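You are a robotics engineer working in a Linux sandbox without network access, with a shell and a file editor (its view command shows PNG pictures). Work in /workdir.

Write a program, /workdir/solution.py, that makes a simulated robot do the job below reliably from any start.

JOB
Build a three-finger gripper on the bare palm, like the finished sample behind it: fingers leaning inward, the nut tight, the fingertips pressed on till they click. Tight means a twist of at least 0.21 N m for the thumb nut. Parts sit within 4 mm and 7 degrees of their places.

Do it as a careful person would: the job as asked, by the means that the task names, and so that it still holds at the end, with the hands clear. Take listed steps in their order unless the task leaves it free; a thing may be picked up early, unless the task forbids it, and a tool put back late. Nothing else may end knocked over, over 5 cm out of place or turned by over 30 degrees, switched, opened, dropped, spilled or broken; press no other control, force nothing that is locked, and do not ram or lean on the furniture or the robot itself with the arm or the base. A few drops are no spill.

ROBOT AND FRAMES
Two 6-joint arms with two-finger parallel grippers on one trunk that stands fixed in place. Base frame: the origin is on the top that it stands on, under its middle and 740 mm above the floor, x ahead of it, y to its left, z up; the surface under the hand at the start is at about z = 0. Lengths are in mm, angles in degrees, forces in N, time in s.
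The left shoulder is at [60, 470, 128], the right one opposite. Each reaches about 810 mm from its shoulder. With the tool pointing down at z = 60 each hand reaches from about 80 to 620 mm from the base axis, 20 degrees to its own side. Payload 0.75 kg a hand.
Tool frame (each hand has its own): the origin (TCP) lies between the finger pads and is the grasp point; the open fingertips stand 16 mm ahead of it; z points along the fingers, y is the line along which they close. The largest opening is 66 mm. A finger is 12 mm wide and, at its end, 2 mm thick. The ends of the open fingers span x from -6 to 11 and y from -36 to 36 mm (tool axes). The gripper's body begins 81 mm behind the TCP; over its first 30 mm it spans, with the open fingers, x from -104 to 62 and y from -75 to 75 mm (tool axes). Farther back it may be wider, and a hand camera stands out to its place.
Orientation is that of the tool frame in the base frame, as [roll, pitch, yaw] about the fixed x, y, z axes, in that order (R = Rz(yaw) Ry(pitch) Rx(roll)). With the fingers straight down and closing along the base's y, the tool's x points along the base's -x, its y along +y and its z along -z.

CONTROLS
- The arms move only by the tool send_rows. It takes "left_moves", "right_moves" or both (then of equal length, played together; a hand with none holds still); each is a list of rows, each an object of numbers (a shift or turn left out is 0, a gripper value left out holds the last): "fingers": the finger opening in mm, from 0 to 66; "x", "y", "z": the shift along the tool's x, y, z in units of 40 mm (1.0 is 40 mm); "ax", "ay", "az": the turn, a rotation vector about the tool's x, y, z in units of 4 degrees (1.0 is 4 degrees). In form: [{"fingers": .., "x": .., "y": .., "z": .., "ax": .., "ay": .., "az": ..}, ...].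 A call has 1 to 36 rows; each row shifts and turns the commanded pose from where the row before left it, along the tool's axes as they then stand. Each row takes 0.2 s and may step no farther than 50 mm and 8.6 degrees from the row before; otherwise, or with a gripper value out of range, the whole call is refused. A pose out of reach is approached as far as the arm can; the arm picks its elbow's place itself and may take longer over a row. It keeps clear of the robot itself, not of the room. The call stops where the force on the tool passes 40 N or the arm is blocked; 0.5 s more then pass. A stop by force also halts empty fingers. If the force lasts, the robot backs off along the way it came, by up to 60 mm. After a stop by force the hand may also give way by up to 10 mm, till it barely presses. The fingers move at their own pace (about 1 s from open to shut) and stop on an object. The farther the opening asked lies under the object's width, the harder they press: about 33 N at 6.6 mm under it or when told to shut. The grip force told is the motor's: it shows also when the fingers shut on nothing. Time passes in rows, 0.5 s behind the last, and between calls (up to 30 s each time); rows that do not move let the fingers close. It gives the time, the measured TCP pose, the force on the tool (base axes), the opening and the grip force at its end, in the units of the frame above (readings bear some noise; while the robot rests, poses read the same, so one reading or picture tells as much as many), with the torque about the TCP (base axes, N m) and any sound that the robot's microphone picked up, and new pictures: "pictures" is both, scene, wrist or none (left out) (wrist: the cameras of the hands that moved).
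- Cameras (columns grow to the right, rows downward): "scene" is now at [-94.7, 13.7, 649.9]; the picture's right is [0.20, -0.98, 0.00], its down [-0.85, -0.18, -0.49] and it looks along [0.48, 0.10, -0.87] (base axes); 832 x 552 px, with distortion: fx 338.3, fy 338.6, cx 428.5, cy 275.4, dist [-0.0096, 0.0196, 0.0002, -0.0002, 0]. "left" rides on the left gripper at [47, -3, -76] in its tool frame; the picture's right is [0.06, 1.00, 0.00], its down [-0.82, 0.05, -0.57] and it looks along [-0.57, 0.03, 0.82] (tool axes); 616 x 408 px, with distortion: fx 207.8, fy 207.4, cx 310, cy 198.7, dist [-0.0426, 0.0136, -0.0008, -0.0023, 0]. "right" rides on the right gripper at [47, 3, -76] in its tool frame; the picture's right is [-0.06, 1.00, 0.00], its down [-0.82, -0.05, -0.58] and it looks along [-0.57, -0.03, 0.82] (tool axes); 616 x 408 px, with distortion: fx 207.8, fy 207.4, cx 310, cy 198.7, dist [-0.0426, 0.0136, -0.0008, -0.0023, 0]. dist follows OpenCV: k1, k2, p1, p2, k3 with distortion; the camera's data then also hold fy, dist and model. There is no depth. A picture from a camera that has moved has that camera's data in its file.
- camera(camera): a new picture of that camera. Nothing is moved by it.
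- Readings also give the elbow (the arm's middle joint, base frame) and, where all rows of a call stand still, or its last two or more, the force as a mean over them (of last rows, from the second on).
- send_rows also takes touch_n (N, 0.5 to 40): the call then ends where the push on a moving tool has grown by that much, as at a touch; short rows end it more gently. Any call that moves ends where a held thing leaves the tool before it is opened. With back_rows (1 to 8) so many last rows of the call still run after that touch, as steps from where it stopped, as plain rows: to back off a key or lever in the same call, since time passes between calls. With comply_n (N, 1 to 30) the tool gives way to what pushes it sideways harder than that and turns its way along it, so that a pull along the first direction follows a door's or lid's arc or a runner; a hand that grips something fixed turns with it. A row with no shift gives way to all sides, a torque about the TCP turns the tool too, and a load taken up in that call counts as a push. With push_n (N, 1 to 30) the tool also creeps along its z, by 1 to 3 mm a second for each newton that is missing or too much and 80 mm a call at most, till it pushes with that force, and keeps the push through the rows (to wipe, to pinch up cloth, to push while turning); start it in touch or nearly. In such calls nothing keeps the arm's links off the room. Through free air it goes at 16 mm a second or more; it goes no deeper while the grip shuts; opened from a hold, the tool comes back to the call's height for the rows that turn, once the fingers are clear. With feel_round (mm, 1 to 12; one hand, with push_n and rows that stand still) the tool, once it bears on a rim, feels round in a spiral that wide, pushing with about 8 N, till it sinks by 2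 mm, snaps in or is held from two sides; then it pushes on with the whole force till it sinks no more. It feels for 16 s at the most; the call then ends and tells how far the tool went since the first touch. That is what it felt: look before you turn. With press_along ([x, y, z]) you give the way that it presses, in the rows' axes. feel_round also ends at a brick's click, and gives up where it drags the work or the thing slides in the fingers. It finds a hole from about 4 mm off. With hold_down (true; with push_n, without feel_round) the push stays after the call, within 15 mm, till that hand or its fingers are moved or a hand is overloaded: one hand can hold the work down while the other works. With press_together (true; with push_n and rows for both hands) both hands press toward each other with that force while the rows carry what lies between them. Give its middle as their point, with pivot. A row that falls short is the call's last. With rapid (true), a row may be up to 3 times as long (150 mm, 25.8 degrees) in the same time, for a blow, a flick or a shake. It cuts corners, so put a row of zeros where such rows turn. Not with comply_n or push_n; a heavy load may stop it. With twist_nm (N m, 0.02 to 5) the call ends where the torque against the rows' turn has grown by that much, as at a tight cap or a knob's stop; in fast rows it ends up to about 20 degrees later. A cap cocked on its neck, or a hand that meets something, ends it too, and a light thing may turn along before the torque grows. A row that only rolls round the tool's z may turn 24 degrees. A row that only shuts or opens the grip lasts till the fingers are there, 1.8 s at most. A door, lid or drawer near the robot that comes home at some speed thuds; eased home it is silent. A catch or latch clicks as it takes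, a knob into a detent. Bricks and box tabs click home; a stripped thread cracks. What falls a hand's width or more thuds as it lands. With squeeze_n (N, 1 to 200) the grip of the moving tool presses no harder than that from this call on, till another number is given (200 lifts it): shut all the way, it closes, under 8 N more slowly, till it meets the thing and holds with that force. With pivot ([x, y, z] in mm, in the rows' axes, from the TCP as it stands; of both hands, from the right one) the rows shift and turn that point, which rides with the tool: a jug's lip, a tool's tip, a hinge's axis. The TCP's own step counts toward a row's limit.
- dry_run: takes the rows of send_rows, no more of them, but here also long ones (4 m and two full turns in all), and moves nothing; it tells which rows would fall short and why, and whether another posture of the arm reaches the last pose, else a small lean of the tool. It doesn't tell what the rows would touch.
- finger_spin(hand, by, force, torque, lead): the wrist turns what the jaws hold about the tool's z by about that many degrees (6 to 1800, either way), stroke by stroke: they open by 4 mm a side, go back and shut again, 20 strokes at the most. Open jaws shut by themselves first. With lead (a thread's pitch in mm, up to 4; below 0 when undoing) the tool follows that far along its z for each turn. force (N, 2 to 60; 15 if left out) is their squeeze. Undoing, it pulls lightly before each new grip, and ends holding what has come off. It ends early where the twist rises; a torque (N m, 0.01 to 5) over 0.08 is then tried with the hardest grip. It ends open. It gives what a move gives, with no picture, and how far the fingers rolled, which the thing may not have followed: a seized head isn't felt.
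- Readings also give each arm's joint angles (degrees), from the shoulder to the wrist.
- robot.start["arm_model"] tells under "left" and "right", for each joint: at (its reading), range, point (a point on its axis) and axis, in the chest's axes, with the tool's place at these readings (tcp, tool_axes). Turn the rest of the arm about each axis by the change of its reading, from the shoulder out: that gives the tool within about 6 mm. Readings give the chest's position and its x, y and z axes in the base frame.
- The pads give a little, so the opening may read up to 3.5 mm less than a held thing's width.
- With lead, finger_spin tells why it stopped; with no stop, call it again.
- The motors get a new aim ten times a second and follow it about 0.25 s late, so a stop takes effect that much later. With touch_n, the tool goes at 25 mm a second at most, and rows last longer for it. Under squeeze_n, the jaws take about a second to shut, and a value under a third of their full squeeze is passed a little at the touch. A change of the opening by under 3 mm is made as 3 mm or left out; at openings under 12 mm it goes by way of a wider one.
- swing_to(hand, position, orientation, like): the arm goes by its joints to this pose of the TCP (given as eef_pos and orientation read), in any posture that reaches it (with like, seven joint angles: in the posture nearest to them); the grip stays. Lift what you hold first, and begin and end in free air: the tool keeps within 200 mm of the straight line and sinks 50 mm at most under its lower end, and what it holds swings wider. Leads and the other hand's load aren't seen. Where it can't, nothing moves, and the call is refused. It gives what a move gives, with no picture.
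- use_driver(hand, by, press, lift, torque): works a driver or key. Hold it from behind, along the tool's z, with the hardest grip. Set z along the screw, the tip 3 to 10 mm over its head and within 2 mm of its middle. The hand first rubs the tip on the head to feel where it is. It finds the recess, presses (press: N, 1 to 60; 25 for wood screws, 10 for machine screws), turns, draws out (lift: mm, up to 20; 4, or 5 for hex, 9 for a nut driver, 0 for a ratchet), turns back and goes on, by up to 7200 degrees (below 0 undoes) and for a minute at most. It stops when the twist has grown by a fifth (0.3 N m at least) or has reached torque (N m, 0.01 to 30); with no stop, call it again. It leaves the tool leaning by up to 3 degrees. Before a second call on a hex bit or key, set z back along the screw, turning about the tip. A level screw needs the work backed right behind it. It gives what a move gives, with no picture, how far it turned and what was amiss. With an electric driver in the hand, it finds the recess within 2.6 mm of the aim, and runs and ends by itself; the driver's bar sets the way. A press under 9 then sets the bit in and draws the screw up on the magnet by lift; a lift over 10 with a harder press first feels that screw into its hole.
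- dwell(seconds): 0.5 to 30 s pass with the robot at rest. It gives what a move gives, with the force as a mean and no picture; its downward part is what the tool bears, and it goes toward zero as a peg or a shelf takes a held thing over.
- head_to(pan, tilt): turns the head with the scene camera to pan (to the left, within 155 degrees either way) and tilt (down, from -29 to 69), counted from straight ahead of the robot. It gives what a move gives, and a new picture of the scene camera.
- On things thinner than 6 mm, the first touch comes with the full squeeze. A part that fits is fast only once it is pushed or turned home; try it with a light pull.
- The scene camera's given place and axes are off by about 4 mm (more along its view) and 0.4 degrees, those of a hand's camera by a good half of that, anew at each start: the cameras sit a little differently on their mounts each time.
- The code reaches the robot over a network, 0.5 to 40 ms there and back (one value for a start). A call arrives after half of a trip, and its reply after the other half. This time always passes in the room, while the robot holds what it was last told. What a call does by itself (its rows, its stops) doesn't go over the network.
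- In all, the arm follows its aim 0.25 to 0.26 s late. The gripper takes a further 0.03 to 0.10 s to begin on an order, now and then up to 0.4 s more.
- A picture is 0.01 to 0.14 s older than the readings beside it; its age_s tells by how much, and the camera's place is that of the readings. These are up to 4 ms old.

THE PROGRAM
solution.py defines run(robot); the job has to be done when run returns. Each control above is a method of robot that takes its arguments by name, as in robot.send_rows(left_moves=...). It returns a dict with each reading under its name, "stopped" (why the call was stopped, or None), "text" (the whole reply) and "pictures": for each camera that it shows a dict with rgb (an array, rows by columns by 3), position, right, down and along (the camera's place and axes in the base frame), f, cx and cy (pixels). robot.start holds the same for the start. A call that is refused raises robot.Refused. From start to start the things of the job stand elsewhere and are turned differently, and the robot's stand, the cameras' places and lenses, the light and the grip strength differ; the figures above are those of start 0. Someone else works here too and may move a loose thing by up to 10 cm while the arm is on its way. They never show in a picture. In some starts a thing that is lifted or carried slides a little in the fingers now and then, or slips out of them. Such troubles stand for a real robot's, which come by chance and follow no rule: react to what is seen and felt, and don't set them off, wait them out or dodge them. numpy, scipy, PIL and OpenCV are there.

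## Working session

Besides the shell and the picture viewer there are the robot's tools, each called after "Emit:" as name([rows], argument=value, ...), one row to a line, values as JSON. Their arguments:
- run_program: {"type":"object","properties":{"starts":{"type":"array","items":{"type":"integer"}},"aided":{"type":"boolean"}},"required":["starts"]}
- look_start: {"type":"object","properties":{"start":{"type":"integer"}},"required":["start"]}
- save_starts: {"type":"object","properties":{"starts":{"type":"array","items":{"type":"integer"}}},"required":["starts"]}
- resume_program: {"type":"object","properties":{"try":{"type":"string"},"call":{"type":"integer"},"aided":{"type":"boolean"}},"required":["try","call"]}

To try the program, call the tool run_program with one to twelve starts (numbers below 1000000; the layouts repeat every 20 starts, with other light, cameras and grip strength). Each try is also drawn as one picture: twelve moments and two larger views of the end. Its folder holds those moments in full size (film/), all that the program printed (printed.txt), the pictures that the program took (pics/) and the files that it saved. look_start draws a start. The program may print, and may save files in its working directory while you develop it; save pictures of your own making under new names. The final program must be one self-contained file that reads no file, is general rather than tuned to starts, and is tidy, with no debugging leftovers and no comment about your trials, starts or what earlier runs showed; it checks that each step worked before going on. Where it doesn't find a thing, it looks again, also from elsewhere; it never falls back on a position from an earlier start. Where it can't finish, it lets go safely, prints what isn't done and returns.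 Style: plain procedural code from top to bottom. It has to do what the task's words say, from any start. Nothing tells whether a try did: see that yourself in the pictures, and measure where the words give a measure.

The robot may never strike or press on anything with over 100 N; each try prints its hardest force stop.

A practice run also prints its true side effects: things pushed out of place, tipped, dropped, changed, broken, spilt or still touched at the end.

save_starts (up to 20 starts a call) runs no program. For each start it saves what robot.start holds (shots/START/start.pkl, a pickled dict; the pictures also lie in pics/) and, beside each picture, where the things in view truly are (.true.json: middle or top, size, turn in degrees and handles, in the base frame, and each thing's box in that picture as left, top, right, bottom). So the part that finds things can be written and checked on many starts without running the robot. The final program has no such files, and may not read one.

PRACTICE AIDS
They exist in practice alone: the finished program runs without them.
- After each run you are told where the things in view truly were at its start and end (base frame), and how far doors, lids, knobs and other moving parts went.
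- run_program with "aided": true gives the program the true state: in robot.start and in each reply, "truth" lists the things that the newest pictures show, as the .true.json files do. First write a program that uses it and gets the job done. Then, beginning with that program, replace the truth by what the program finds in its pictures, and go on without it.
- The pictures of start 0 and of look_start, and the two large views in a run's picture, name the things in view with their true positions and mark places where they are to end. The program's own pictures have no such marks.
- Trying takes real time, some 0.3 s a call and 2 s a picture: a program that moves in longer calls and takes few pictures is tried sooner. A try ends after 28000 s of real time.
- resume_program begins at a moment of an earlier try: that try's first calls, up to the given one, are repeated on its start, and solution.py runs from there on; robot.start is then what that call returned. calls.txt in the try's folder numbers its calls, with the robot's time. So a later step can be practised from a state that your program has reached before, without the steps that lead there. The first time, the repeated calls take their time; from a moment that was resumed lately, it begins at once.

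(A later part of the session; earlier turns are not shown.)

```bash
cd /workdir && cat src/d_vision* src/e_search*
```

```text
# ---------------------------------------------------------------- pictures

MAT_COLOUR = np.array([72, 100, 77], np.float32)


def ramp(values, zero, one):
    return np.clip((values - zero) / (one - zero), 0, 1)


def make_view(picture, pose, hand=()):
    """A picture, its camera's pose, the bodies of the hand in front of it, and maps of its colours and edges."""
    rgb = picture["rgb"].astype(np.float32)
    smooth = cv2.GaussianBlur(rgb, (0, 0), 0.8)
    few = smooth[::4, ::4].reshape(-1, 3)
    few = few[(few[:, 1] > 1.17 * few[:, 0]) & (few[:, 1] > 1.08 * few[:, 2]) & (few[:, 1] > 35)]
    mat = np.median(few, axis=0) if len(few) > 200 else MAT_COLOUR
    r, g, b = cv2.split(smooth * (MAT_COLOUR / mat))
    blue, warm = ramp((b - g) / (g + 15), 0.12, 0.3), ramp((r - b) / (r + 15), 0.25, 0.45)
    red = ramp((r - g) / (r + 5), 0.26, 0.4)
    green = ramp((2 * g - r - b) / (2 * g + 10), 0.09, 0.18) * (1 - blue) * (1 - warm)
    grey = 1 - np.minimum(1, green + blue + warm)
    colours = dict(green=green, blue=blue, orange=warm * red, brass=warm * (1 - red), grey=grey,
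                   black=grey * ramp(g, 90, 70), white=grey * ramp(g, 75, 100), laden=grey * ramp(g, 130, 100) + warm * red,
                   wood=ramp((r - b) / (r + 15), 0.15, 0.25) * (1 - red))
    gx, gy = cv2.Sobel(smooth, -1, 1, 0, scale=1 / 8), cv2.Sobel(smooth, -1, 0, 1, scale=1 / 8)
    xx, yy, xy = (gx * gx).sum(2), (gy * gy).sum(2), (gx * gy).sum(2)
    grain = float(np.sqrt(np.median((xx + yy)[::4, ::4])))
    floor = xx + yy + (2 + 1.5 * grain) ** 2
    ways = cv2.GaussianBlur(np.dstack([(xx - yy) / floor, 2 * xy / floor]), (0, 0), 0.8)
    return Record(rgb=rgb, pose=pose, back=inv(pose), hand=list(hand), colours=colours, ways=ways, grain=grain, earlier=[],
                  size=np.array(rgb.shape[1::-1]), focal=np.array([picture["f"], picture["fy"]]),
                  centre=np.array([picture["cx"], picture["cy"]]), dist=np.array(picture["dist"], float))


def project(view, points):
    local = place(view.back, points)
    x, y = (local[..., :2] / np.maximum(local[..., 2:], 5)).T
    k1, k2, p1, p2, _ = view.dist
    r = np.minimum(x * x + y * y, 3)
    gain = 1 + r * (k1 + r * k2) + np.clip(2 * (p1 * y + p2 * x), -0.02, 0.02)
    bent = [x * gain + p2 * r, y * gain + p1 * r]
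    return np.array(bent).T * view.focal + view.centre


def at_height(view, pixel, z):
    """The point at height z that shows in that pixel."""
    lens = np.array([[view.focal[0], 0, view.centre[0]], [0, view.focal[1], view.centre[1]], [0, 0, 1]])
    ray = view.pose[:3, :3] @ np.append(cv2.undistortPoints(np.array([[pixel]], float), lens, view.dist), 1)
    return view.pose[:3, 3] + ray * (z - view.pose[2, 3]) / min(ray[2], -0.01)


def silhouette(view, bodies, grow=0):
    """A mask of where these bodies, each a shape and its pose, would show."""
    mask = np.zeros(view.size[::-1], np.uint8)
    for shape, pose in bodies:
        for solid in shape.solids:
            corners = place(pose, solid)
            depth = place(view.back, corners)[:, 2] - 8
            if depth.max() > 0:
                if depth.min() < 0:
                    front, behind = corners[depth > 0], corners[depth <= 0]
                    share = depth[depth > 0, None] / (depth[depth > 0, None] - depth[depth <= 0])
                    cuts = front[:, None] + share[..., None] * (behind - front[:, None])
                    corners = np.vstack([front, *cuts])
                hull = cv2.convexHull(np.round(project(view, corners) * 16).astype(np.int32))
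                cv2.fillConvexPoly(mask, hull, 255, cv2.LINE_AA, 4)
    mask = (mask > 215).astype(np.uint8)
    return cv2.dilate(mask, np.ones((2 * grow + 1,) * 2, np.uint8)) if grow else mask


def hidden(points, eye, shape, pose, swell):
    """Which points the shape, swollen by that much, hides from the eye."""
    points, eye = place(inv(pose), points), place(inv(pose), eye)
    covered = np.zeros(len(points), bool)
    rays, to_middle = points - eye, shape.middle - eye
    near = norm(np.cross(rays, to_middle), axis=1) < (shape.radius + swell) * norm(rays, axis=1)
    for faces in shape.planes if near.any() else ():
        a, b = points[near] @ faces[:, :3].T + faces[:, 3] - swell, faces[:, :3] @ eye + faces[:, 3] - swell
        t = a / np.where(a == b, 1e-9, a - b)
        enters, leaves = np.where((a > 0) & (b <= 0), t, 0).max(1), np.where((a <= 0) & (b > 0), t, 1).min(1)
        covered[near] |= (enters < leaves) & ~((a > 0) & (b > 0)).any(1)
    return covered


def visible_edges(view, bodies, others):
    """The edge samples of these bodies that the camera can see."""
    eye, edges = view.pose[:3, 3], []
    for shape, pose in bodies:
        own_eye = place(inv(pose), eye)
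        local = [shape.edges] + [mark[(own_eye - mark[:, :3]) @ normal > 0.24 * norm(own_eye - mark[:, :3], axis=1)]
                                 for normal, mark in shape.marks]
        for radius, z0, z1, x in shape.rounds:
            towards = own_eye[:2] - [x, 0]
            spread = np.degrees(np.arccos(min(1, radius / norm(towards))))
            for side in (-spread, spread):
                local.append(place_edges(shift(x) @ turn("z", heading(towards) + side),
                                         line((radius, 0, z0), (radius, 0, z1), 1.5)))
        for radius, z, rounding in shape.domes:
            rim, spokes = ring(radius, z, 40), ring(1, 0, 40)[:, :3]
            outward, upward = ((own_eye - rim[:, :3]) * spokes).sum(1), own_eye[2] - z
            slope = np.arctan2(abs(outward), abs(upward))[:, None]
            rim[:, :3] += rounding * (spokes * (np.cos(slope) - 1) + UP * (np.sin(slope) - 1))
            local.append(rim[outward * upward < 0])
        edges.append(place_edges(pose, np.vstack(local)))
    edges = np.vstack(edges)
    pixels = project(view, edges[:, :3])
    edges = edges[((pixels > 4) & (pixels < view.size - 5)).all(1) & (place(view.back, edges[:, :3])[:, 2] > 15)]
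    for group, swell in ((bodies, -0.25), (others, 0.4), (view.hand, 0.7)):
        for shape, pose in group:
            edges = edges[~hidden(edges[:, :3], eye, shape, pose, swell)]
    return edges


def edge_pixels(view, edges):
    """Pixel, normal and weight of each edge sample."""
    pixels = project(view, edges[:, :3])
    along = (project(view, edges[:, :3] + 0.01 * edges[:, 3:]) - pixels) * 100
    length = norm(along, axis=1) + 1e-9
    return pixels, along[:, ::-1] * [-1, 1] / length[:, None], np.minimum(length / 3, 1)


def nearest_steps(view, pixels, normals, reach):
    """How far along each normal the likeliest step in colour lies, and how clear it is (0 to 1)."""
    offsets = np.arange(-reach - 1, reach + 1.01, 0.25)
    profile = 0
    for aside in (-1, 0, 1):
        spots = (pixels + aside * normals[:, ::-1] * [1, -1])[:, None] + offsets[:, None] * normals[:, None]
        profile = profile + cv2.remap(view.rgb, spots.astype(np.float32), None, cv2.INTER_CUBIC, None, cv2.BORDER_REPLICATE)
    steps, offsets = norm(profile[:, 6:] - profile[:, :-6], axis=2) / 3, offsets[3:-3]
    peaks = np.pad((steps[:, 1:-1] > steps[:, :-2]) & (steps[:, 1:-1] >= steps[:, 2:]), ((0, 0), (1, 1)))
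    merit = peaks * np.minimum(steps, 40) * np.exp(-(offsets / reach) ** 2)
    best = np.clip(merit.argmax(1), 1, len(offsets) - 2)
    before, top, after = (steps[np.arange(len(best)), best + i] for i in (-1, 0, 1))
    fine = np.clip(0.5 * (before - after) / (before - 2 * top + after - 1e-9), -1, 1)
    return offsets[best] + 0.25 * fine, ramp(top, 3 + 1.5 * view.grain, 8 + 3 * view.grain) * (merit.max(1) > 0)


def pixel_rates(view, points, frame):
    """How the points' pixels move with each of the six small steps in the frame."""
    pixels = project(view, points)
    slides = np.stack([(project(view, points + 0.01 * axis) - pixels) * 100 for axis in frame[:3, :3].T], -1)
    return np.dstack([slides, np.radians(np.cross(place(inv(frame), points)[:, None], slides))])


def moved(bodies, change):
    return [(shape, change @ pose) for shape, pose in bodies]


def fit_edges(view, bodies, others, frame, doubt, start=np.zeros(6), reaches=(3, 2, 1.5, 1.5)):
    """Moves the bodies as one till their edges lie on the picture's.

    The doubt says how far they may be off, as six steps in the frame. Returns the change of pose, and the share
    and the amount of visible edge that agrees.
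    """
    step, share, amount = np.array(start, float), 0.0, 0.0
    prior = np.diag(1 / np.square(doubt))
    for reach in reaches:
        change = frame @ from_step(step) @ inv(frame)
        edges = visible_edges(view, moved(bodies, change), others)
        if len(edges) < 8:
            return Record(change=change, share=0.0, amount=0.0)
        pixels, normals, weights = edge_pixels(view, edges)
        offsets, clear = nearest_steps(view, pixels, normals, reach)
        rates = np.einsum("ni,nij->nj", normals, pixel_rates(view, edges[:, :3], frame @ shift(*step[:3])))
        more = np.zeros(6)
        for width in (reach / 2, reach / 4, max(0.35, reach / 6)):
            trust = 2 * weights * clear / (1 + ((offsets - rates @ more) / width) ** 2)
            more = np.linalg.solve(rates.T @ (rates * trust[:, None]) + prior, rates.T @ (trust * offsets) - prior @ step)
        step += more
        amount = weights @ (clear * (abs(offsets - rates @ more) < 0.7))
        share = amount / weights.sum()
    return Record(change=frame @ from_step(step) @ inv(frame), share=share, amount=amount)


def evidence(view, colour, others):
    """For each pixel: whether it has the colour (1 to -1, 0 where something else explains it), and its edge's way."""
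    has = 2 * view.colours[colour] - 1
    alike = [(shape, pose) for shape, pose in others if shape.colour == colour or colour in ("grey", "black", "white")]
    has[silhouette(view, alike, 1) > 0] *= 0.0
    has[(silhouette(view, others) > 0) & (has < 0)] *= 0.5
    layers = np.dstack([has, view.ways])
    layers[silhouette(view, view.hand, 1) > 0] = 0
    return cv2.copyMakeBorder(layers, 64, 64, 64, 64, cv2.BORDER_CONSTANT)


def best_shift(view, layers, bodies, others, reach):
    """Slides the bodies' look over the picture. Returns the best shift and its scores for colour and edges."""
    mask = silhouette(view, bodies)
    x, y, width, height = cv2.boundingRect(cv2.dilate(mask, None))
    edges = visible_edges(view, bodies, others)
    if width < 4 or height < 4 or len(edges) < 8:
        return Record(shift=np.zeros(2), score=-1.0, area=0.0, length=0.0, colour=0.0, edge=0.0)
    pixels, normals, weights = edge_pixels(view, edges)
    look = np.zeros((height, width, 3), np.float32)
    look[..., 0] = mask[y:y + height, x:x + width]
    area, length = look[..., 0].sum(), weights.sum()
    columns, rows = np.clip(np.round(pixels).astype(int) - [x, y], 0, [width - 1, height - 1]).T
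    way = np.c_[normals[:, 0] ** 2 - normals[:, 1] ** 2, 2 * normals[:, 0] * normals[:, 1]]
    np.add.at(look[..., 1:], (rows, columns), way * weights[:, None] * area / length)
    patch = layers[y + 64 - reach:y + 64 + height + reach, x + 64 - reach:x + 64 + width + reach]
    _, _, _, (dx, dy) = cv2.minMaxLoc(cv2.matchTemplate(patch, look, cv2.TM_CCORR))
    sums = (patch[dy:dy + height, dx:dx + width] * look).sum((0, 1))
    return Record(shift=np.array([dx, dy]) - reach, area=area, length=length, colour=sums[0],
                  edge=sums[1:].sum() * length / area)


def span(view, pose, length):
    """How many pixels a length takes up at the place of that pose."""
    return length * view.focal[0] / max(40, place(view.back, pose[:3, 3])[2])


def best_fit(view, guesses, others, doubt, reach, axes=np.eye(4), keep=3):
    """Of several guesses, each a list of bodies, the one that best explains the picture once it is fitted.

    The doubt counts along the given axes, about the first body's middle; reach is in pixels.
    An upright guess is favoured, the more so the smaller it shows, and so is one that the earlier views bear out.
    """
    shape = guesses[0][0][0]
    layers = evidence(view, shape.colour, others)
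    matches = [best_shift(view, layers, bodies, others, reach) for bodies in guesses]
    area, length = max(m.area for m in matches) + 1, max(m.length for m in matches) + 1

    def merit(match, pose):
        upright = (pose[2, 2] > 0.9) * (0.25 if area < 800 else 0.12)
        return match.colour / area + (match.edge - 0.2 * match.length) / length + upright

    fits = []
    for match, bodies in sorted(zip(matches, guesses), key=lambda pair: -merit(pair[0], pair[1][0][1]))[:keep]:
        frame = axes.copy()
        frame[:3, 3] = place(bodies[0][1], shape.middle)
        seen = visible_edges(view, bodies, others)
        rates = pixel_rates(view, seen[:, :3].mean(0, keepdims=True) if len(seen) else frame[None, :3, 3], frame)[0]
        gain = rates.T * np.square(doubt)[:, None]
        fit = fit_edges(view, bodies, others, frame, doubt, gain @ np.linalg.solve(rates @ gain + np.eye(2), match.shift),
                        (5, 3, 2, 1.5, 1.5) if area > 5000 else (3, 2, 1.5, 1.5))
        fit.pose = fit.change @ bodies[0][1]
        match = best_shift(view, layers, moved(bodies, fit.change), others, 0)
        fit.merit = merit(match, fit.pose) + (fit.amount - 0.4 * match.length) / length
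        fit.support = sum(best_fit(earlier, [moved(bodies, fit.change)], others, (2, 2, 2, 1.5, 1.5, 1.5),
                                   2 + int(min(10, span(earlier, fit.pose, 4)))).share for earlier in view.earlier)
        fit.merit += fit.support
        fits.append(fit)
    fit = max(fits, key=lambda fit: fit.merit)
    inside = silhouette(view, [(shape, fit.pose)]) > 0
    around = (silhouette(view, [(shape, fit.pose)], 4) > 0) & (silhouette(view, [(shape, fit.pose)], 1) == 0)
    has = layers[64:-64, 64:-64, 0]
    fit.cover = np.maximum(has[inside], 0).sum() / (abs(has[inside]).sum() + 0.1 * inside.sum() + 1)
    fit.spill = np.maximum(has[around], 0).sum() / (around.sum() + 1)
    return fit


# ---------------------------------------------------------------- finding things

ORDER = ("knuckle", "plate", "nut", "finger", "tip")
WANTED = {"stand": 1, "palm": 1, "plate": 1, "knuckle": 3, "nut": 1, "holder": 1, "finger": 3, "tip": 3}
# Half the thickness of each kind's blob, and the share of its outline that its colour fills from afar.
GIRTH = {"stand": 35, "palm": 62, "plate": 26, "knuckle": 13, "nut": 13, "holder": 24, "finger": 10, "tip": 9}
FILL = {"stand": 0.35, "palm": 0.8, "plate": 0.85, "knuckle": 0.72, "nut": 0.72, "holder": 0.75, "finger": 0.7, "tip": 0.5}
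SLOTS = [shift(x, 0, 6) for x in (-55, 0, 55)]
# The things on which a fallen part can come to rest, and the heights of their tops.
TOPS = {"holder": 24.0, "palm": PALM_TOP}


def make_thing(kind, pose, on=None, views=()):
    """A thing in the cell: on the table or on the thing that carries it, and fast once screwed or pressed home.

    Its views are those that have shown it since it last moved.
    """
    return Record(kind=kind, shape=SHAPES[kind], pose=pose, on=on, views=list(views), fast=False, examined=False)


def bodies_of(things):
    return [(thing.shape, thing.pose) for thing in things]


def without(things, some):
    return [thing for thing in things if not any(thing is other for other in some)]


def middle_of(thing):
    return place(thing.pose, thing.shape.middle)


def on_table(thing):
    """Whether the thing rests on the table alone, and neither leans nor lies on something."""
    rest = at_rest(thing.kind, thing.pose)
    return abs((middle_of(thing) - place(rest, thing.shape.middle))[2]) < 4 and angle_between(rest[:3, 2], thing.pose[:3, 2]) < 7


def has_fallen(thing):
    return not thing.on and not (thing.pose[2, 2] > 0.95 and on_table(thing))


def leanings(kind):
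    """Ways in which a part may lean on something, with its lowest corner at the height 0."""
    ways, tilts = (0, 90, 180) if kind == "knuckle" else (0,), (25, 45, 60, 78) if kind == "finger" else (22, 45)
    poses = [turn("y", tilt) @ turn("z", way) for way in ways for tilt in tilts]
    return [shift(z=-lowest([(SHAPES[kind], pose)])) @ pose for pose in poses]


def poses_behind(view, pixel, shape, rests, level):
    """The poses, in one of these rests at that level, in which the shape's middle shows in the pixel."""
    poses = []
    for rest in rests:
        middle = place(rest, shape.middle)
        spot = at_height(view, pixel, level + middle[2])
        yaws = np.arange(0, shape.period or 1, 10 if shape.radius > 60 else 20) if abs(rest[2, 2]) > 0.99 else range(0, 360, 20)
        poses += [shift(*spot) @ turn("z", yaw) @ shift(*-middle) @ rest for yaw in yaws]
    return poses


def seeds(view, kind, things, level=0.0):
    """Pixels in the middle of unexplained blobs on the mat that are about as thick as that kind, best first."""
    shape = SHAPES[kind]
    mat = cv2.morphologyEx((view.colours["green"] > 0.5).astype(np.uint8), cv2.MORPH_OPEN, np.ones((9, 9), np.uint8))
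    if not mat.any():
        return []
    table = cv2.fillConvexPoly(np.zeros_like(mat), cv2.convexHull(cv2.findNonZero(mat)), 1)
    blobs = (view.colours[shape.colour] > 0.5) * table * (1 - silhouette(view, bodies_of(things) + view.hand, 1))
    blobs = cv2.morphologyEx(blobs, cv2.MORPH_CLOSE, np.ones((3, 3), np.uint8))
    depth = cv2.GaussianBlur(cv2.distanceTransform(blobs, cv2.DIST_L2, 5), (0, 0), 1)
    _, labels, stats, _ = cv2.connectedComponentsWithStats(blobs)
    ranked = []
    for row, column in np.argwhere((depth > 1.2) & (depth == cv2.dilate(depth, np.ones((7, 7), np.uint8)))):
        pixel = np.array([column, row], float)
        spot = at_height(view, pixel, level + shape.middle[2])
        thickness = depth[row, column] / span(view, shift(*spot), GIRTH[kind])
        if 0.3 < thickness < 1.8 and norm(spot[:2]) < 800:
            expected = silhouette(view, [(shape, shift(*spot[:2], level))]).sum() + 1
            ranked.append((abs(np.log(thickness)) + abs(np.log(stats[labels[row, column], 4] / expected)), pixel))
    return [pixel for oddness, pixel in sorted(ranked, key=lambda pair: pair[0]) if oddness < 4]


def is_over(top, point, margin):
    return gap(bodies_of([top]), np.array([[*point[:2], TOPS[top.kind] - 1]])) < margin


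def alike(kind, pose):
    """The poses in which the thing would look and lie the same."""
    return [pose @ turn("z", yaw) for yaw in range(0, 360, SHAPES[kind].period or 15)]


def at_rest(kind, pose):
    """The nearest pose in which the thing rests on the table."""
    shape = SHAPES[kind]
    pose, rest = max(itertools.product(alike(kind, pose), shape.rests), key=lambda pair: pair[0][2, :3] @ pair[1][2, :3])
    return shift(*place(pose, shape.middle)[:2]) @ turn("z", heading((pose @ inv(rest))[:2, 0])) @ rest


def fit_alike(view, kind, pose, others, askew):
    """The best fit of this pose and of those that look like it."""
    shape = SHAPES[kind]
    poses = [pose @ change for change in LOOK_ALIKES.get(kind, [np.eye(4)])]
    guesses = [[(shape, pose if askew else at_rest(kind, pose))] for pose in poses]
    doubt = (6, 6, 5, 5, 5, 6) if askew else (6, 6, 0.3, 0.4, 0.4, 6)
    return best_fit(view, guesses, others, doubt, 2 + int(min(10, span(view, pose, 4))), keep=len(guesses))


def strangeness(view, body, things):
    """The share of the body's surroundings that is neither the mat nor a known thing."""
    around = silhouette(view, [body], 5) > silhouette(view, [body, *bodies_of(things), *view.hand], 1)
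    return (1 - view.colours["green"][around]).sum() / (around.sum() + 20)


def fit_blob(view, pixel, kind, things, top=None, askew=False):
    """The pose of a thing of that kind, on the table or the top, that best explains the blob at the pixel.

    One that is askew must be borne by something.
    """
    shape, others = SHAPES[kind], bodies_of(without(things, [top]))
    rests = (shape.rests if top or not askew else []) + (leanings(kind) if askew else [])
    poses = poses_behind(view, pixel, shape, rests, TOPS[top.kind] if top else 0)
    reach = min(60, 4 + int(span(view, poses[0], max(shape.radius / 2, shape.radius - GIRTH[kind]))))
    doubt = (15, 15, 8, 8, 8, 12) if askew else (15, 15, 0.5, 0.3, 0.3, 12)
    fit = best_fit(view, [[(shape, pose)] for pose in poses], others, doubt, reach, keep=8 if askew else 5)
    if kind in LOOK_ALIKES:
        fit = fit_alike(view, kind, fit.pose, others, askew)
    fit.belief = min(1, fit.cover / FILL[kind]) - fit.spill + fit.share - 0.15 * askew
    fit.belief -= max(0, strangeness(view, (shape, fit.pose), things) - 0.3) if kind in ORDER else 0
    borne = gap(bodies_of(things), place(fit.pose, shape.skin)) < 10 and lowest([(shape, fit.pose)]) > -10
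    if gap(bodies_of(things), place(fit.pose, shape.middle)[None]) < 0 or askew and not borne:
        fit.belief = 0
    return fit


def times_refuted(refuted, pose, shape):
    return sum(norm(place(pose, shape.middle) - spot) < 15 for spot in refuted)


def search(view, kind, things, count, tops=(), refuted=()):
    """The fits of up to that many things of a kind, on the table or on the tops, besides the things already known.

    A fit is believed less for each time that a near look has found nothing at its spot.
    """
    found, tried = [], np.zeros(view.size[::-1], np.uint8)
    pixels = seeds(view, kind, things)[:4 * count + 6]
    for top in tops:
        on_top = seeds(view, kind, without(things, [top]), TOPS[top.kind])
        pixels += [pixel for pixel in on_top if is_over(top, at_height(view, pixel, TOPS[top.kind]), 5)][:3]
    for pixel in pixels:
        if tried[int(pixel[1]), int(pixel[0])] or sum(fit.belief > 1.65 for fit in found) >= count:
            continue
        known = things + [make_thing(kind, fit.pose) for fit in found]
        behind = [top for top in tops if is_over(top, at_height(view, pixel, TOPS[top.kind] + 10), 35)]
        fits = [fit_blob(view, pixel, kind, known)] + [fit_blob(view, pixel, kind, known, top, True) for top in behind]
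        if tops and gap(bodies_of(known), at_height(view, pixel, 20)[None]) < SHAPES[kind].radius:
            fits.append(fit_blob(view, pixel, kind, known, None, True))
        for fit in fits:
            fit.belief -= 0.1 * times_refuted(refuted, fit.pose, SHAPES[kind]) ** 2
        most = 1 + max(fit.amount for fit in fits)
        fit = max(fits, key=lambda fit: fit.belief + (fit.belief > 0) * (fit.support + 0.4 * fit.amount / most))
        if fit.cover > (0.35 if tops else 0.6) * FILL[kind] and fit.spill < 0.4 and fit.belief > 1.2:
            found.append(fit)
            tried |= silhouette(view, [(SHAPES[kind], fit.pose)], 1)
    return sorted(found, key=lambda fit: -fit.belief)[:count]


def fingers_in(view, holder, things):
    """The fingers that stand in the holder's slots. Each must show also where no other finger could."""
    shape, others = SHAPES["finger"], bodies_of(things)
    rows = [[(shape, holder.pose @ slot @ turn("z", way)) for slot in SLOTS] for way in (0, 180)]
    fit = best_fit(view, rows, others, (2, 2, 1, 0.3, 0.3, 2), 3)
    row = moved(min(rows, key=lambda row: angle_between(row[0][1][:3, 0], fit.pose[:3, 0])), fit.change)
    found = []
    for number, body in enumerate(row):
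        whole = silhouette(view, [body]) > silhouette(view, view.hand, 1)
        own = whole > silhouette(view, row[:number] + row[number + 1:], 1)
        parts = [part for part in (whole, own, own > silhouette(view, bodies_of([holder]))) if part.sum() > 20]
        if parts and min(view.colours["orange"][part].mean() for part in parts) > 0.4:
            found.append(make_thing("finger", body[1], holder))
    return found
```

```bash
cd /workdir && cat src/f_paths* src/g_look* src/g_seats*
```

```text
# ---------------------------------------------------------------- keeping clear

def jaws_at(tool, opening):
    return [(jaw, tool @ shift(y=side * opening / 2)) for side, jaw in JAWS.items()]


def cloud_of(bodies):
    return np.vstack([place(pose, shape.skin) for shape, pose in bodies])


def gap(bodies, cloud):
    """The least distance from these bodies to the points, as far as it is under 40 mm."""
    least = 40.0
    for shape, pose in bodies:
        near = place(inv(pose), cloud[norm(cloud - place(pose, shape.middle), axis=1) < shape.radius + least])
        for faces in shape.planes if len(near) else ():
            least = min(least, (near @ faces[:, :3].T + faces[:, 3]).max(1).min())
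    return least


def lowest(bodies):
    return min(place(pose, shape.corners)[:, 2].min() for shape, pose in bodies)


def clearance(arm, q, opening, cloud, load=()):
    """How near the arm comes to the table or the points. The load is bodies in the tool's frame."""
    elbow, wrist, tool = links(arm, q)
    bodies = [(HAND, tool)] + jaws_at(tool, opening) + moved(load, tool)
    forearm = wrist - elbow
    high = cloud[cloud[:, 2] > min(elbow[2], wrist[2]) - 90]
    along = np.clip((high - elbow) @ forearm / (forearm @ forearm), 0, 1)
    beside = norm(high - elbow - along[:, None] * forearm, axis=1).min(initial=100) - 42
    return min(gap(bodies, cloud), lowest(bodies), beside)


def held_parts(cell):
    return [arm.held for arm in cell.arms.values() if arm.held]


def all_but(cell, things):
    """The bodies on the table besides these."""
    return bodies_of(without(cell.things, things + held_parts(cell)))


def raised(arm, q, height):
    """Joint angles that hold the tool that much higher: straight above if the arm reaches there."""
    tool = shift(z=height) @ links(arm, q)[2]
    if room_in_joints(arm, tool) > 5:
        return joints(arm, tool)
    return q + [0, -height / 8, 0, 0, np.clip(height / 8, 0, max(0, arm.high[4] - 6 - q[4])) * (abs(q[3]) < 30), 0]


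def travel(cell, arm, goal, unseen=()):
    """Takes the tool to the goal by the lowest way that is clear of the known things and of the unseen bodies."""
    other = cell.arms["left" if arm.side == "right" else "right"]
    cloud = cloud_of(all_but(cell, []) + [*unseen, (HAND, tool_pose(other))] + jaws_at(tool_pose(other), other.opening))
    load = [(arm.held.shape, arm.grip)] if arm.held else []
    start, end, first = arm.q + arm.bias, joints(arm, goal), tool_pose(arm)[:3, 3]
    room_at_start, room_at_end = (clearance(arm, q, arm.opening, cloud, load) - 3 for q in (start, end))

    def margin(way):
        """By how much the way falls short of the room that it should have; infinitely where it nearly touches."""
        least = 0.0
        for a, b in zip([start] + way, way):
            for t in np.linspace(0, 1, int(norm((b - a) * [8, 9, 6, 4, 4, 2]) / 18) + 2):
                q = a + t * (b - a)
                room, spot = clearance(arm, q, arm.opening, cloud, load), links(arm, q)[2][:3, 3]
                if room < min(room_at_start + norm(spot - first) / 15, room_at_end + norm(spot - goal[:3, 3]) / 15, 4):
                    return -np.inf
                least = min(least, room - min(room_at_start + 1.5 * norm(q - start), room_at_end + 1.5 * norm(q - end), 25))
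        return least

    drawn_in = [np.r_[q[0], -5, 95, 0, 85, q[5]] for q in (start, end)]
    ways = [[end]] + [[raised(arm, start, up), raised(arm, end, down), end]
                      for up, down in ((30, 30), (70, 30), (30, 70), (70, 70), (130, 70), (70, 130), (130, 130), (200, 200))]
    ways += [[raised(arm, start, up), *drawn_in, raised(arm, end, up), end] for up in (40, 120)]
    margins = []
    for way in ways:
        margins.append(margin(way))
        if margins[-1] > -2:
            break
    if max(margins) == -np.inf:
        raise Trouble(f"the {arm.side} arm has no clear way")
    move_joints(arm, ways[int(np.argmax(margins))])


def park(cell, arm):
    """Takes the arm out of the scene camera's view of the table and out of the other arm's way."""
    goal = shift(300, arm.shoulder[1], 280) @ DOWN
    if norm(miss_of(arm, goal, np.zeros(3))) > 40:
        travel(cell, arm, goal)


def clear_for(cell, arm):
    for other in without(cell.arms.values(), [arm]):
        park(cell, other)


# ---------------------------------------------------------------- looking

def scene_view(cell, pan=0, tilt=64):
    picture = cell.robot.head_to(pan=pan, tilt=tilt)["pictures"]["scene"]
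    hands = [body for arm in cell.arms.values() for body in [(HAND, tool_pose(arm))] + jaws_at(tool_pose(arm), arm.opening)]
    return make_view(picture, cell.scene_error @ camera_pose(picture), hands)


def wrist_view(arm, close=True):
    """A view from the hand's camera. Close by, in the hand's shadow, white looks like any grey."""
    picture = play(arm, [{}], pictures="wrist")["pictures"][arm.side]
    view = make_view(picture, tool_pose(arm) @ arm.mount, jaws_at(tool_pose(arm), arm.opening))
    if close:
        view.colours["white"] = view.colours["grey"]
    return view


def of_kind(cell, kind):
    return [thing for thing in cell.things if thing.kind == kind]


def with_load(cell, thing):
    """The thing and all that it carries."""
    return [thing] + [part for other in cell.things if other.on is thing for part in with_load(cell, other)]


def mounted(cell, kind):
    return [thing for thing in with_load(cell, cell.palm) if thing.kind == kind]


def loose(cell, kind):
    return without(of_kind(cell, kind), mounted(cell, kind))


def missing(cell, kind):
    return WANTED[kind] - len(of_kind(cell, kind))


def forget(cell, thing):
    cell.things = without(cell.things, with_load(cell, thing))


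def shift_all(cell, thing, change):
    for part in with_load(cell, thing):
        part.pose = change @ part.pose


def track(cell, view, thing, doubt, reach, yaws=(0,)):
    """Fits a thing and its load near where they were last seen. The reach is in mm."""
    group = with_load(cell, thing)
    pivot = shift(*middle_of(thing))
    guesses = [moved(bodies_of(group), pivot @ turn("z", yaw) @ inv(pivot)) for yaw in yaws]
    pixels = int(min(64, 2 + span(view, pivot, reach)))
    fit = best_fit(view, guesses, all_but(cell, group), doubt, pixels)
    fit.change = fit.pose @ inv(thing.pose)
    return fit


def tops_for(cell, kind):
    """Where a part of that kind may lie besides the table: only one whose turn has come can have fallen."""
    due = cell.palm and kind in ORDER and not any(open_seats(cell, earlier) for earlier in ORDER[:ORDER.index(kind)])
    return [thing for thing in cell.things if thing.kind in TOPS and due]


def add_stand(cell, view, pose):
    """Adds the stand with the finished sample on it, fitted anew now that the sample is known to hide its back."""
    guesses = [[(SHAPES["stand"], pose @ turn("z", yaw))] for yaw in range(-15, 16, 5)]
    fit = best_fit(view, guesses, [(SHAPES["sample"], pose)], (8, 8, 0.5, 0.3, 0.3, 2), 10, keep=len(guesses))
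    stand = make_thing("stand", fit.pose)
    cell.things += [stand, make_thing("sample", fit.pose, stand)]


def find_missing(cell, view):
    """Adds what shows of the missing things."""
    for kind in WANTED:
        for holder in of_kind(cell, "holder") if kind == "finger" and missing(cell, kind) else ():
            standing = fingers_in(view, holder, without(cell.things, with_load(cell, holder)[1:]))
            new = [finger for finger in standing if times_refuted(cell.refuted[kind], finger.pose, finger.shape) < 2
                   and all(norm((finger.pose - other.pose)[:3, 3]) > 15 for other in of_kind(cell, kind))]
            cell.things += new[:missing(cell, kind)]
        count = missing(cell, kind)
        for fit in search(view, kind, cell.things, count, tops_for(cell, kind), cell.refuted[kind]) if count else ():
            if kind == "stand":
                add_stand(cell, view, fit.pose)
            else:
                cell.things.append(make_thing(kind, fit.pose, views=[view]))


def survey(cell):
    """Finds from the scene camera what has moved or is not yet known."""
    for arm in cell.arms.values():
        park(cell, arm)
    for pan, tilt in ((0, 64), (35, 60), (-35, 60)):
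        view = scene_view(cell, pan, tilt)
        if pan == 0:
            review(cell, view)
        find_missing(cell, view)
        if not any(missing(cell, kind) for kind in WANTED):
            break
    if not of_kind(cell, "palm"):
        raise Trouble("the palm is not in sight")
    cell.palm = of_kind(cell, "palm")[0]


def review(cell, view):
    """Follows the palm, and forgets the loose things that no longer show where they were."""
    for palm in of_kind(cell, "palm"):
        fit = track(cell, view, palm, (80, 80, 0.2, 0.1, 0.1, 12), 120, range(-50, 51, 10))
        if fit.share > 0.4 and (norm((fit.pose - palm.pose)[:2, 3]) > 6 or abs(to_step(fit.change)[5]) > 6):
            shift_all(cell, palm, fit.change)
    for thing in without(cell.things, held_parts(cell)):
        if thing.on is None and thing.kind in WANTED and thing.kind not in ("palm", "stand"):
            fit = track(cell, view, thing, (5, 5, 0.5, 0.3, 0.3, 3), 12)
            if fit.cover < 0.75 * FILL[thing.kind] or fit.share < 0.35 or not on_table(thing):
                forget(cell, thing)


def look_around(cell):
    """Looks with the hands' cameras for parts that are hidden from the scene camera."""
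    for arm in cell.arms.values():
        for x, share in ((300, 0.2), (420, 0.45), (140, 0.4), (300, 0.8)):
            if not arm.held and any(missing(cell, kind) for kind in ORDER):
                spot = np.array([x, share * arm.shoulder[1], 270])
                travel(cell, arm, shift(*spot) @ turn("z", heading(spot - arm.shoulder)) @ turn("y", -15) @ DOWN)
                find_missing(cell, wrist_view(arm, close=False))
        park(cell, arm)


# ---------------------------------------------------------------- calibration

def calibrate_mount(arm, view):
    """How the camera sits on the hand, from where the jaws show; and the share of their edges that agrees."""
    nominal = view.pose @ inv(arm.mount) @ arm.nominal_mount
    jaws = [(Record(**{**vars(jaw), "planes": []}), pose) for jaw, pose in view.hand]
    bare = Record(**{**vars(view), "hand": [], "pose": nominal, "back": inv(nominal)})
    fits = [fit_edges(bare, jaws, [], nominal, (2, 2, 2, 0.25, 0.25, 0.25), np.r_[start, 0, 0, 0], (7, 5, 3, 2, 1.5, 1.5))
            for start in itertools.product((0, -3, 3), (0, -3, 3), (-2, 2))]
    fit = max(fits, key=lambda fit: fit.share)
    return to_step(inv(nominal) @ inv(fit.change) @ nominal), fit.share


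def viewpoint(cell, arm, spot, outward, sideways, roll, unseen=()):
    """A pose from which the hand's camera sees the spot and its surroundings, leaning and rolled about as asked, or None."""
    cloud = cloud_of([*all_but(cell, []), *unseen])
    for lean in range(outward, 61, 8):
        for distance in (105, 140, 180, 220):
            pose = (shift(*spot) @ turn("z", heading(spot - arm.shoulder)) @ turn("y", -lean) @ turn("x", sideways)
                    @ turn("z", roll) @ DOWN @ shift(-25, 0, -distance))
            if room_in_joints(arm, pose) > 12 and clearance(arm, joints(arm, pose), 66, cloud) > 35:
                return pose
    return None


def solve_biases(cell, sights, seen_from_scene):
    """Sets the joints' offsets and the palm's pose that agree best with all its sights. Returns the worst misfit."""
    def misfits(values):
        palm = seen_from_scene @ shift(*values[12:14]) @ turn("z", values[14])
        biases = dict(zip(cell.arms, (values[:6], values[6:12])))
        each = [to_step(inv(palm) @ links(arm, q + biases[arm.side])[2] @ arm.mount @ seen) for arm, q, seen in sights]
        return np.r_[(np.array(each) / [0.7, 0.7, 0.7, 0.25, 0.25, 0.25]).ravel(), values[:12] / 2.5, values[12:] / [7, 7, 3]]

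    solution = least_squares(misfits, np.zeros(15))
    for arm, bias in zip(cell.arms.values(), (solution.x[:6], solution.x[6:12])):
        arm.bias = bias
    cell.palm.pose = seen_from_scene @ shift(*solution.x[12:14]) @ turn("z", solution.x[14])
    return abs(solution.fun[:-15]).max()


def calibrate(cell):
    """The joints' readings are some degrees off. Each hand looks at the palm from several sides to learn by how much."""
    seen_from_scene, sights = levelled(cell.palm.pose), []
    for arm in cell.arms.values():
        mounts = []
        set_jaws(arm, 66)
        for outward, sideways, roll in ((10, 0, 0), (-10, 0, -90), (40, 20, 0), (40, -20, 30), (0, 0, 110)):
            goal = viewpoint(cell, arm, place(cell.palm.pose, PALM_TOP * UP), outward, sideways, roll)
            if goal is None:
                continue
            travel(cell, arm, goal)
            view = wrist_view(arm)
            mounts.append(calibrate_mount(arm, view))
            best = max(share for _, share in mounts)
            arm.mount = arm.nominal_mount @ from_step(np.median([step for step, share in mounts if share > best - 0.08], axis=0))
            fit = track(cell, view, cell.palm, (20, 20, 20, 4, 4, 6), 50, range(-8, 9, 4))
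            if fit.share < 0.55:
                raise Trouble("the palm is not where it was seen")
            sights.append((arm, arm.q, view.back @ fit.pose))
            if solve_biases(cell, sights, seen_from_scene) > 7:
                raise Trouble("the sights of the palm disagree")
        park(cell, arm)
    error = shift(*(cell.palm.pose - seen_from_scene)[:3, 3])
    cell.scene_error = error @ cell.scene_error
    for thing in cell.things:
        if thing.kind not in ("palm", "mast", "base"):
            thing.pose = error @ thing.pose
    cell.calibrated = True


# ---------------------------------------------------------------- seats

def make_seats(cell, kind, places):
    """Those of the places that are free. Each is a host, a pose in it, and the height at which a part enters."""
    seats = [Record(kind=kind, host=host, offset=offset, entry=entry) for host, offset, entry in places]
    parts = [part for part in of_kind(cell, kind) if part.on]
    return [seat for seat in seats if all(norm((part.pose - seat_pose(seat))[:3, 3]) > 15 for part in parts)]


def seat_pose(seat):
    return seat.host.pose @ seat.offset


def open_seats(cell, kind):
    """The free seats of the gripper for that kind of part."""
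    places = {"knuckle": [(cell.palm, turn("z", yaw) @ shift(48.5, 0, PALM_TOP - 12), 12) for yaw in (0, 120, 240)],
              "plate": [(cell.palm, shift(z=PALM_TOP), STUD_TOP - PALM_TOP)],
              "nut": [(cell.palm, shift(z=PALM_TOP + 22), STUD_TOP - PALM_TOP - 22)],
              "finger": [(knuckle, shift(z=20), 18) for knuckle in mounted(cell, "knuckle")],
              "tip": [(finger, shift(PEG_X, 0, 89), 9) for finger in mounted(cell, "finger")]}
    return make_seats(cell, kind, places[kind])


def open_slots(cell):
    return make_seats(cell, "finger", [(holder, slot @ turn("z", way), 18)
                                       for holder in of_kind(cell, "holder") for slot in SLOTS for way in (0, 180)])
```

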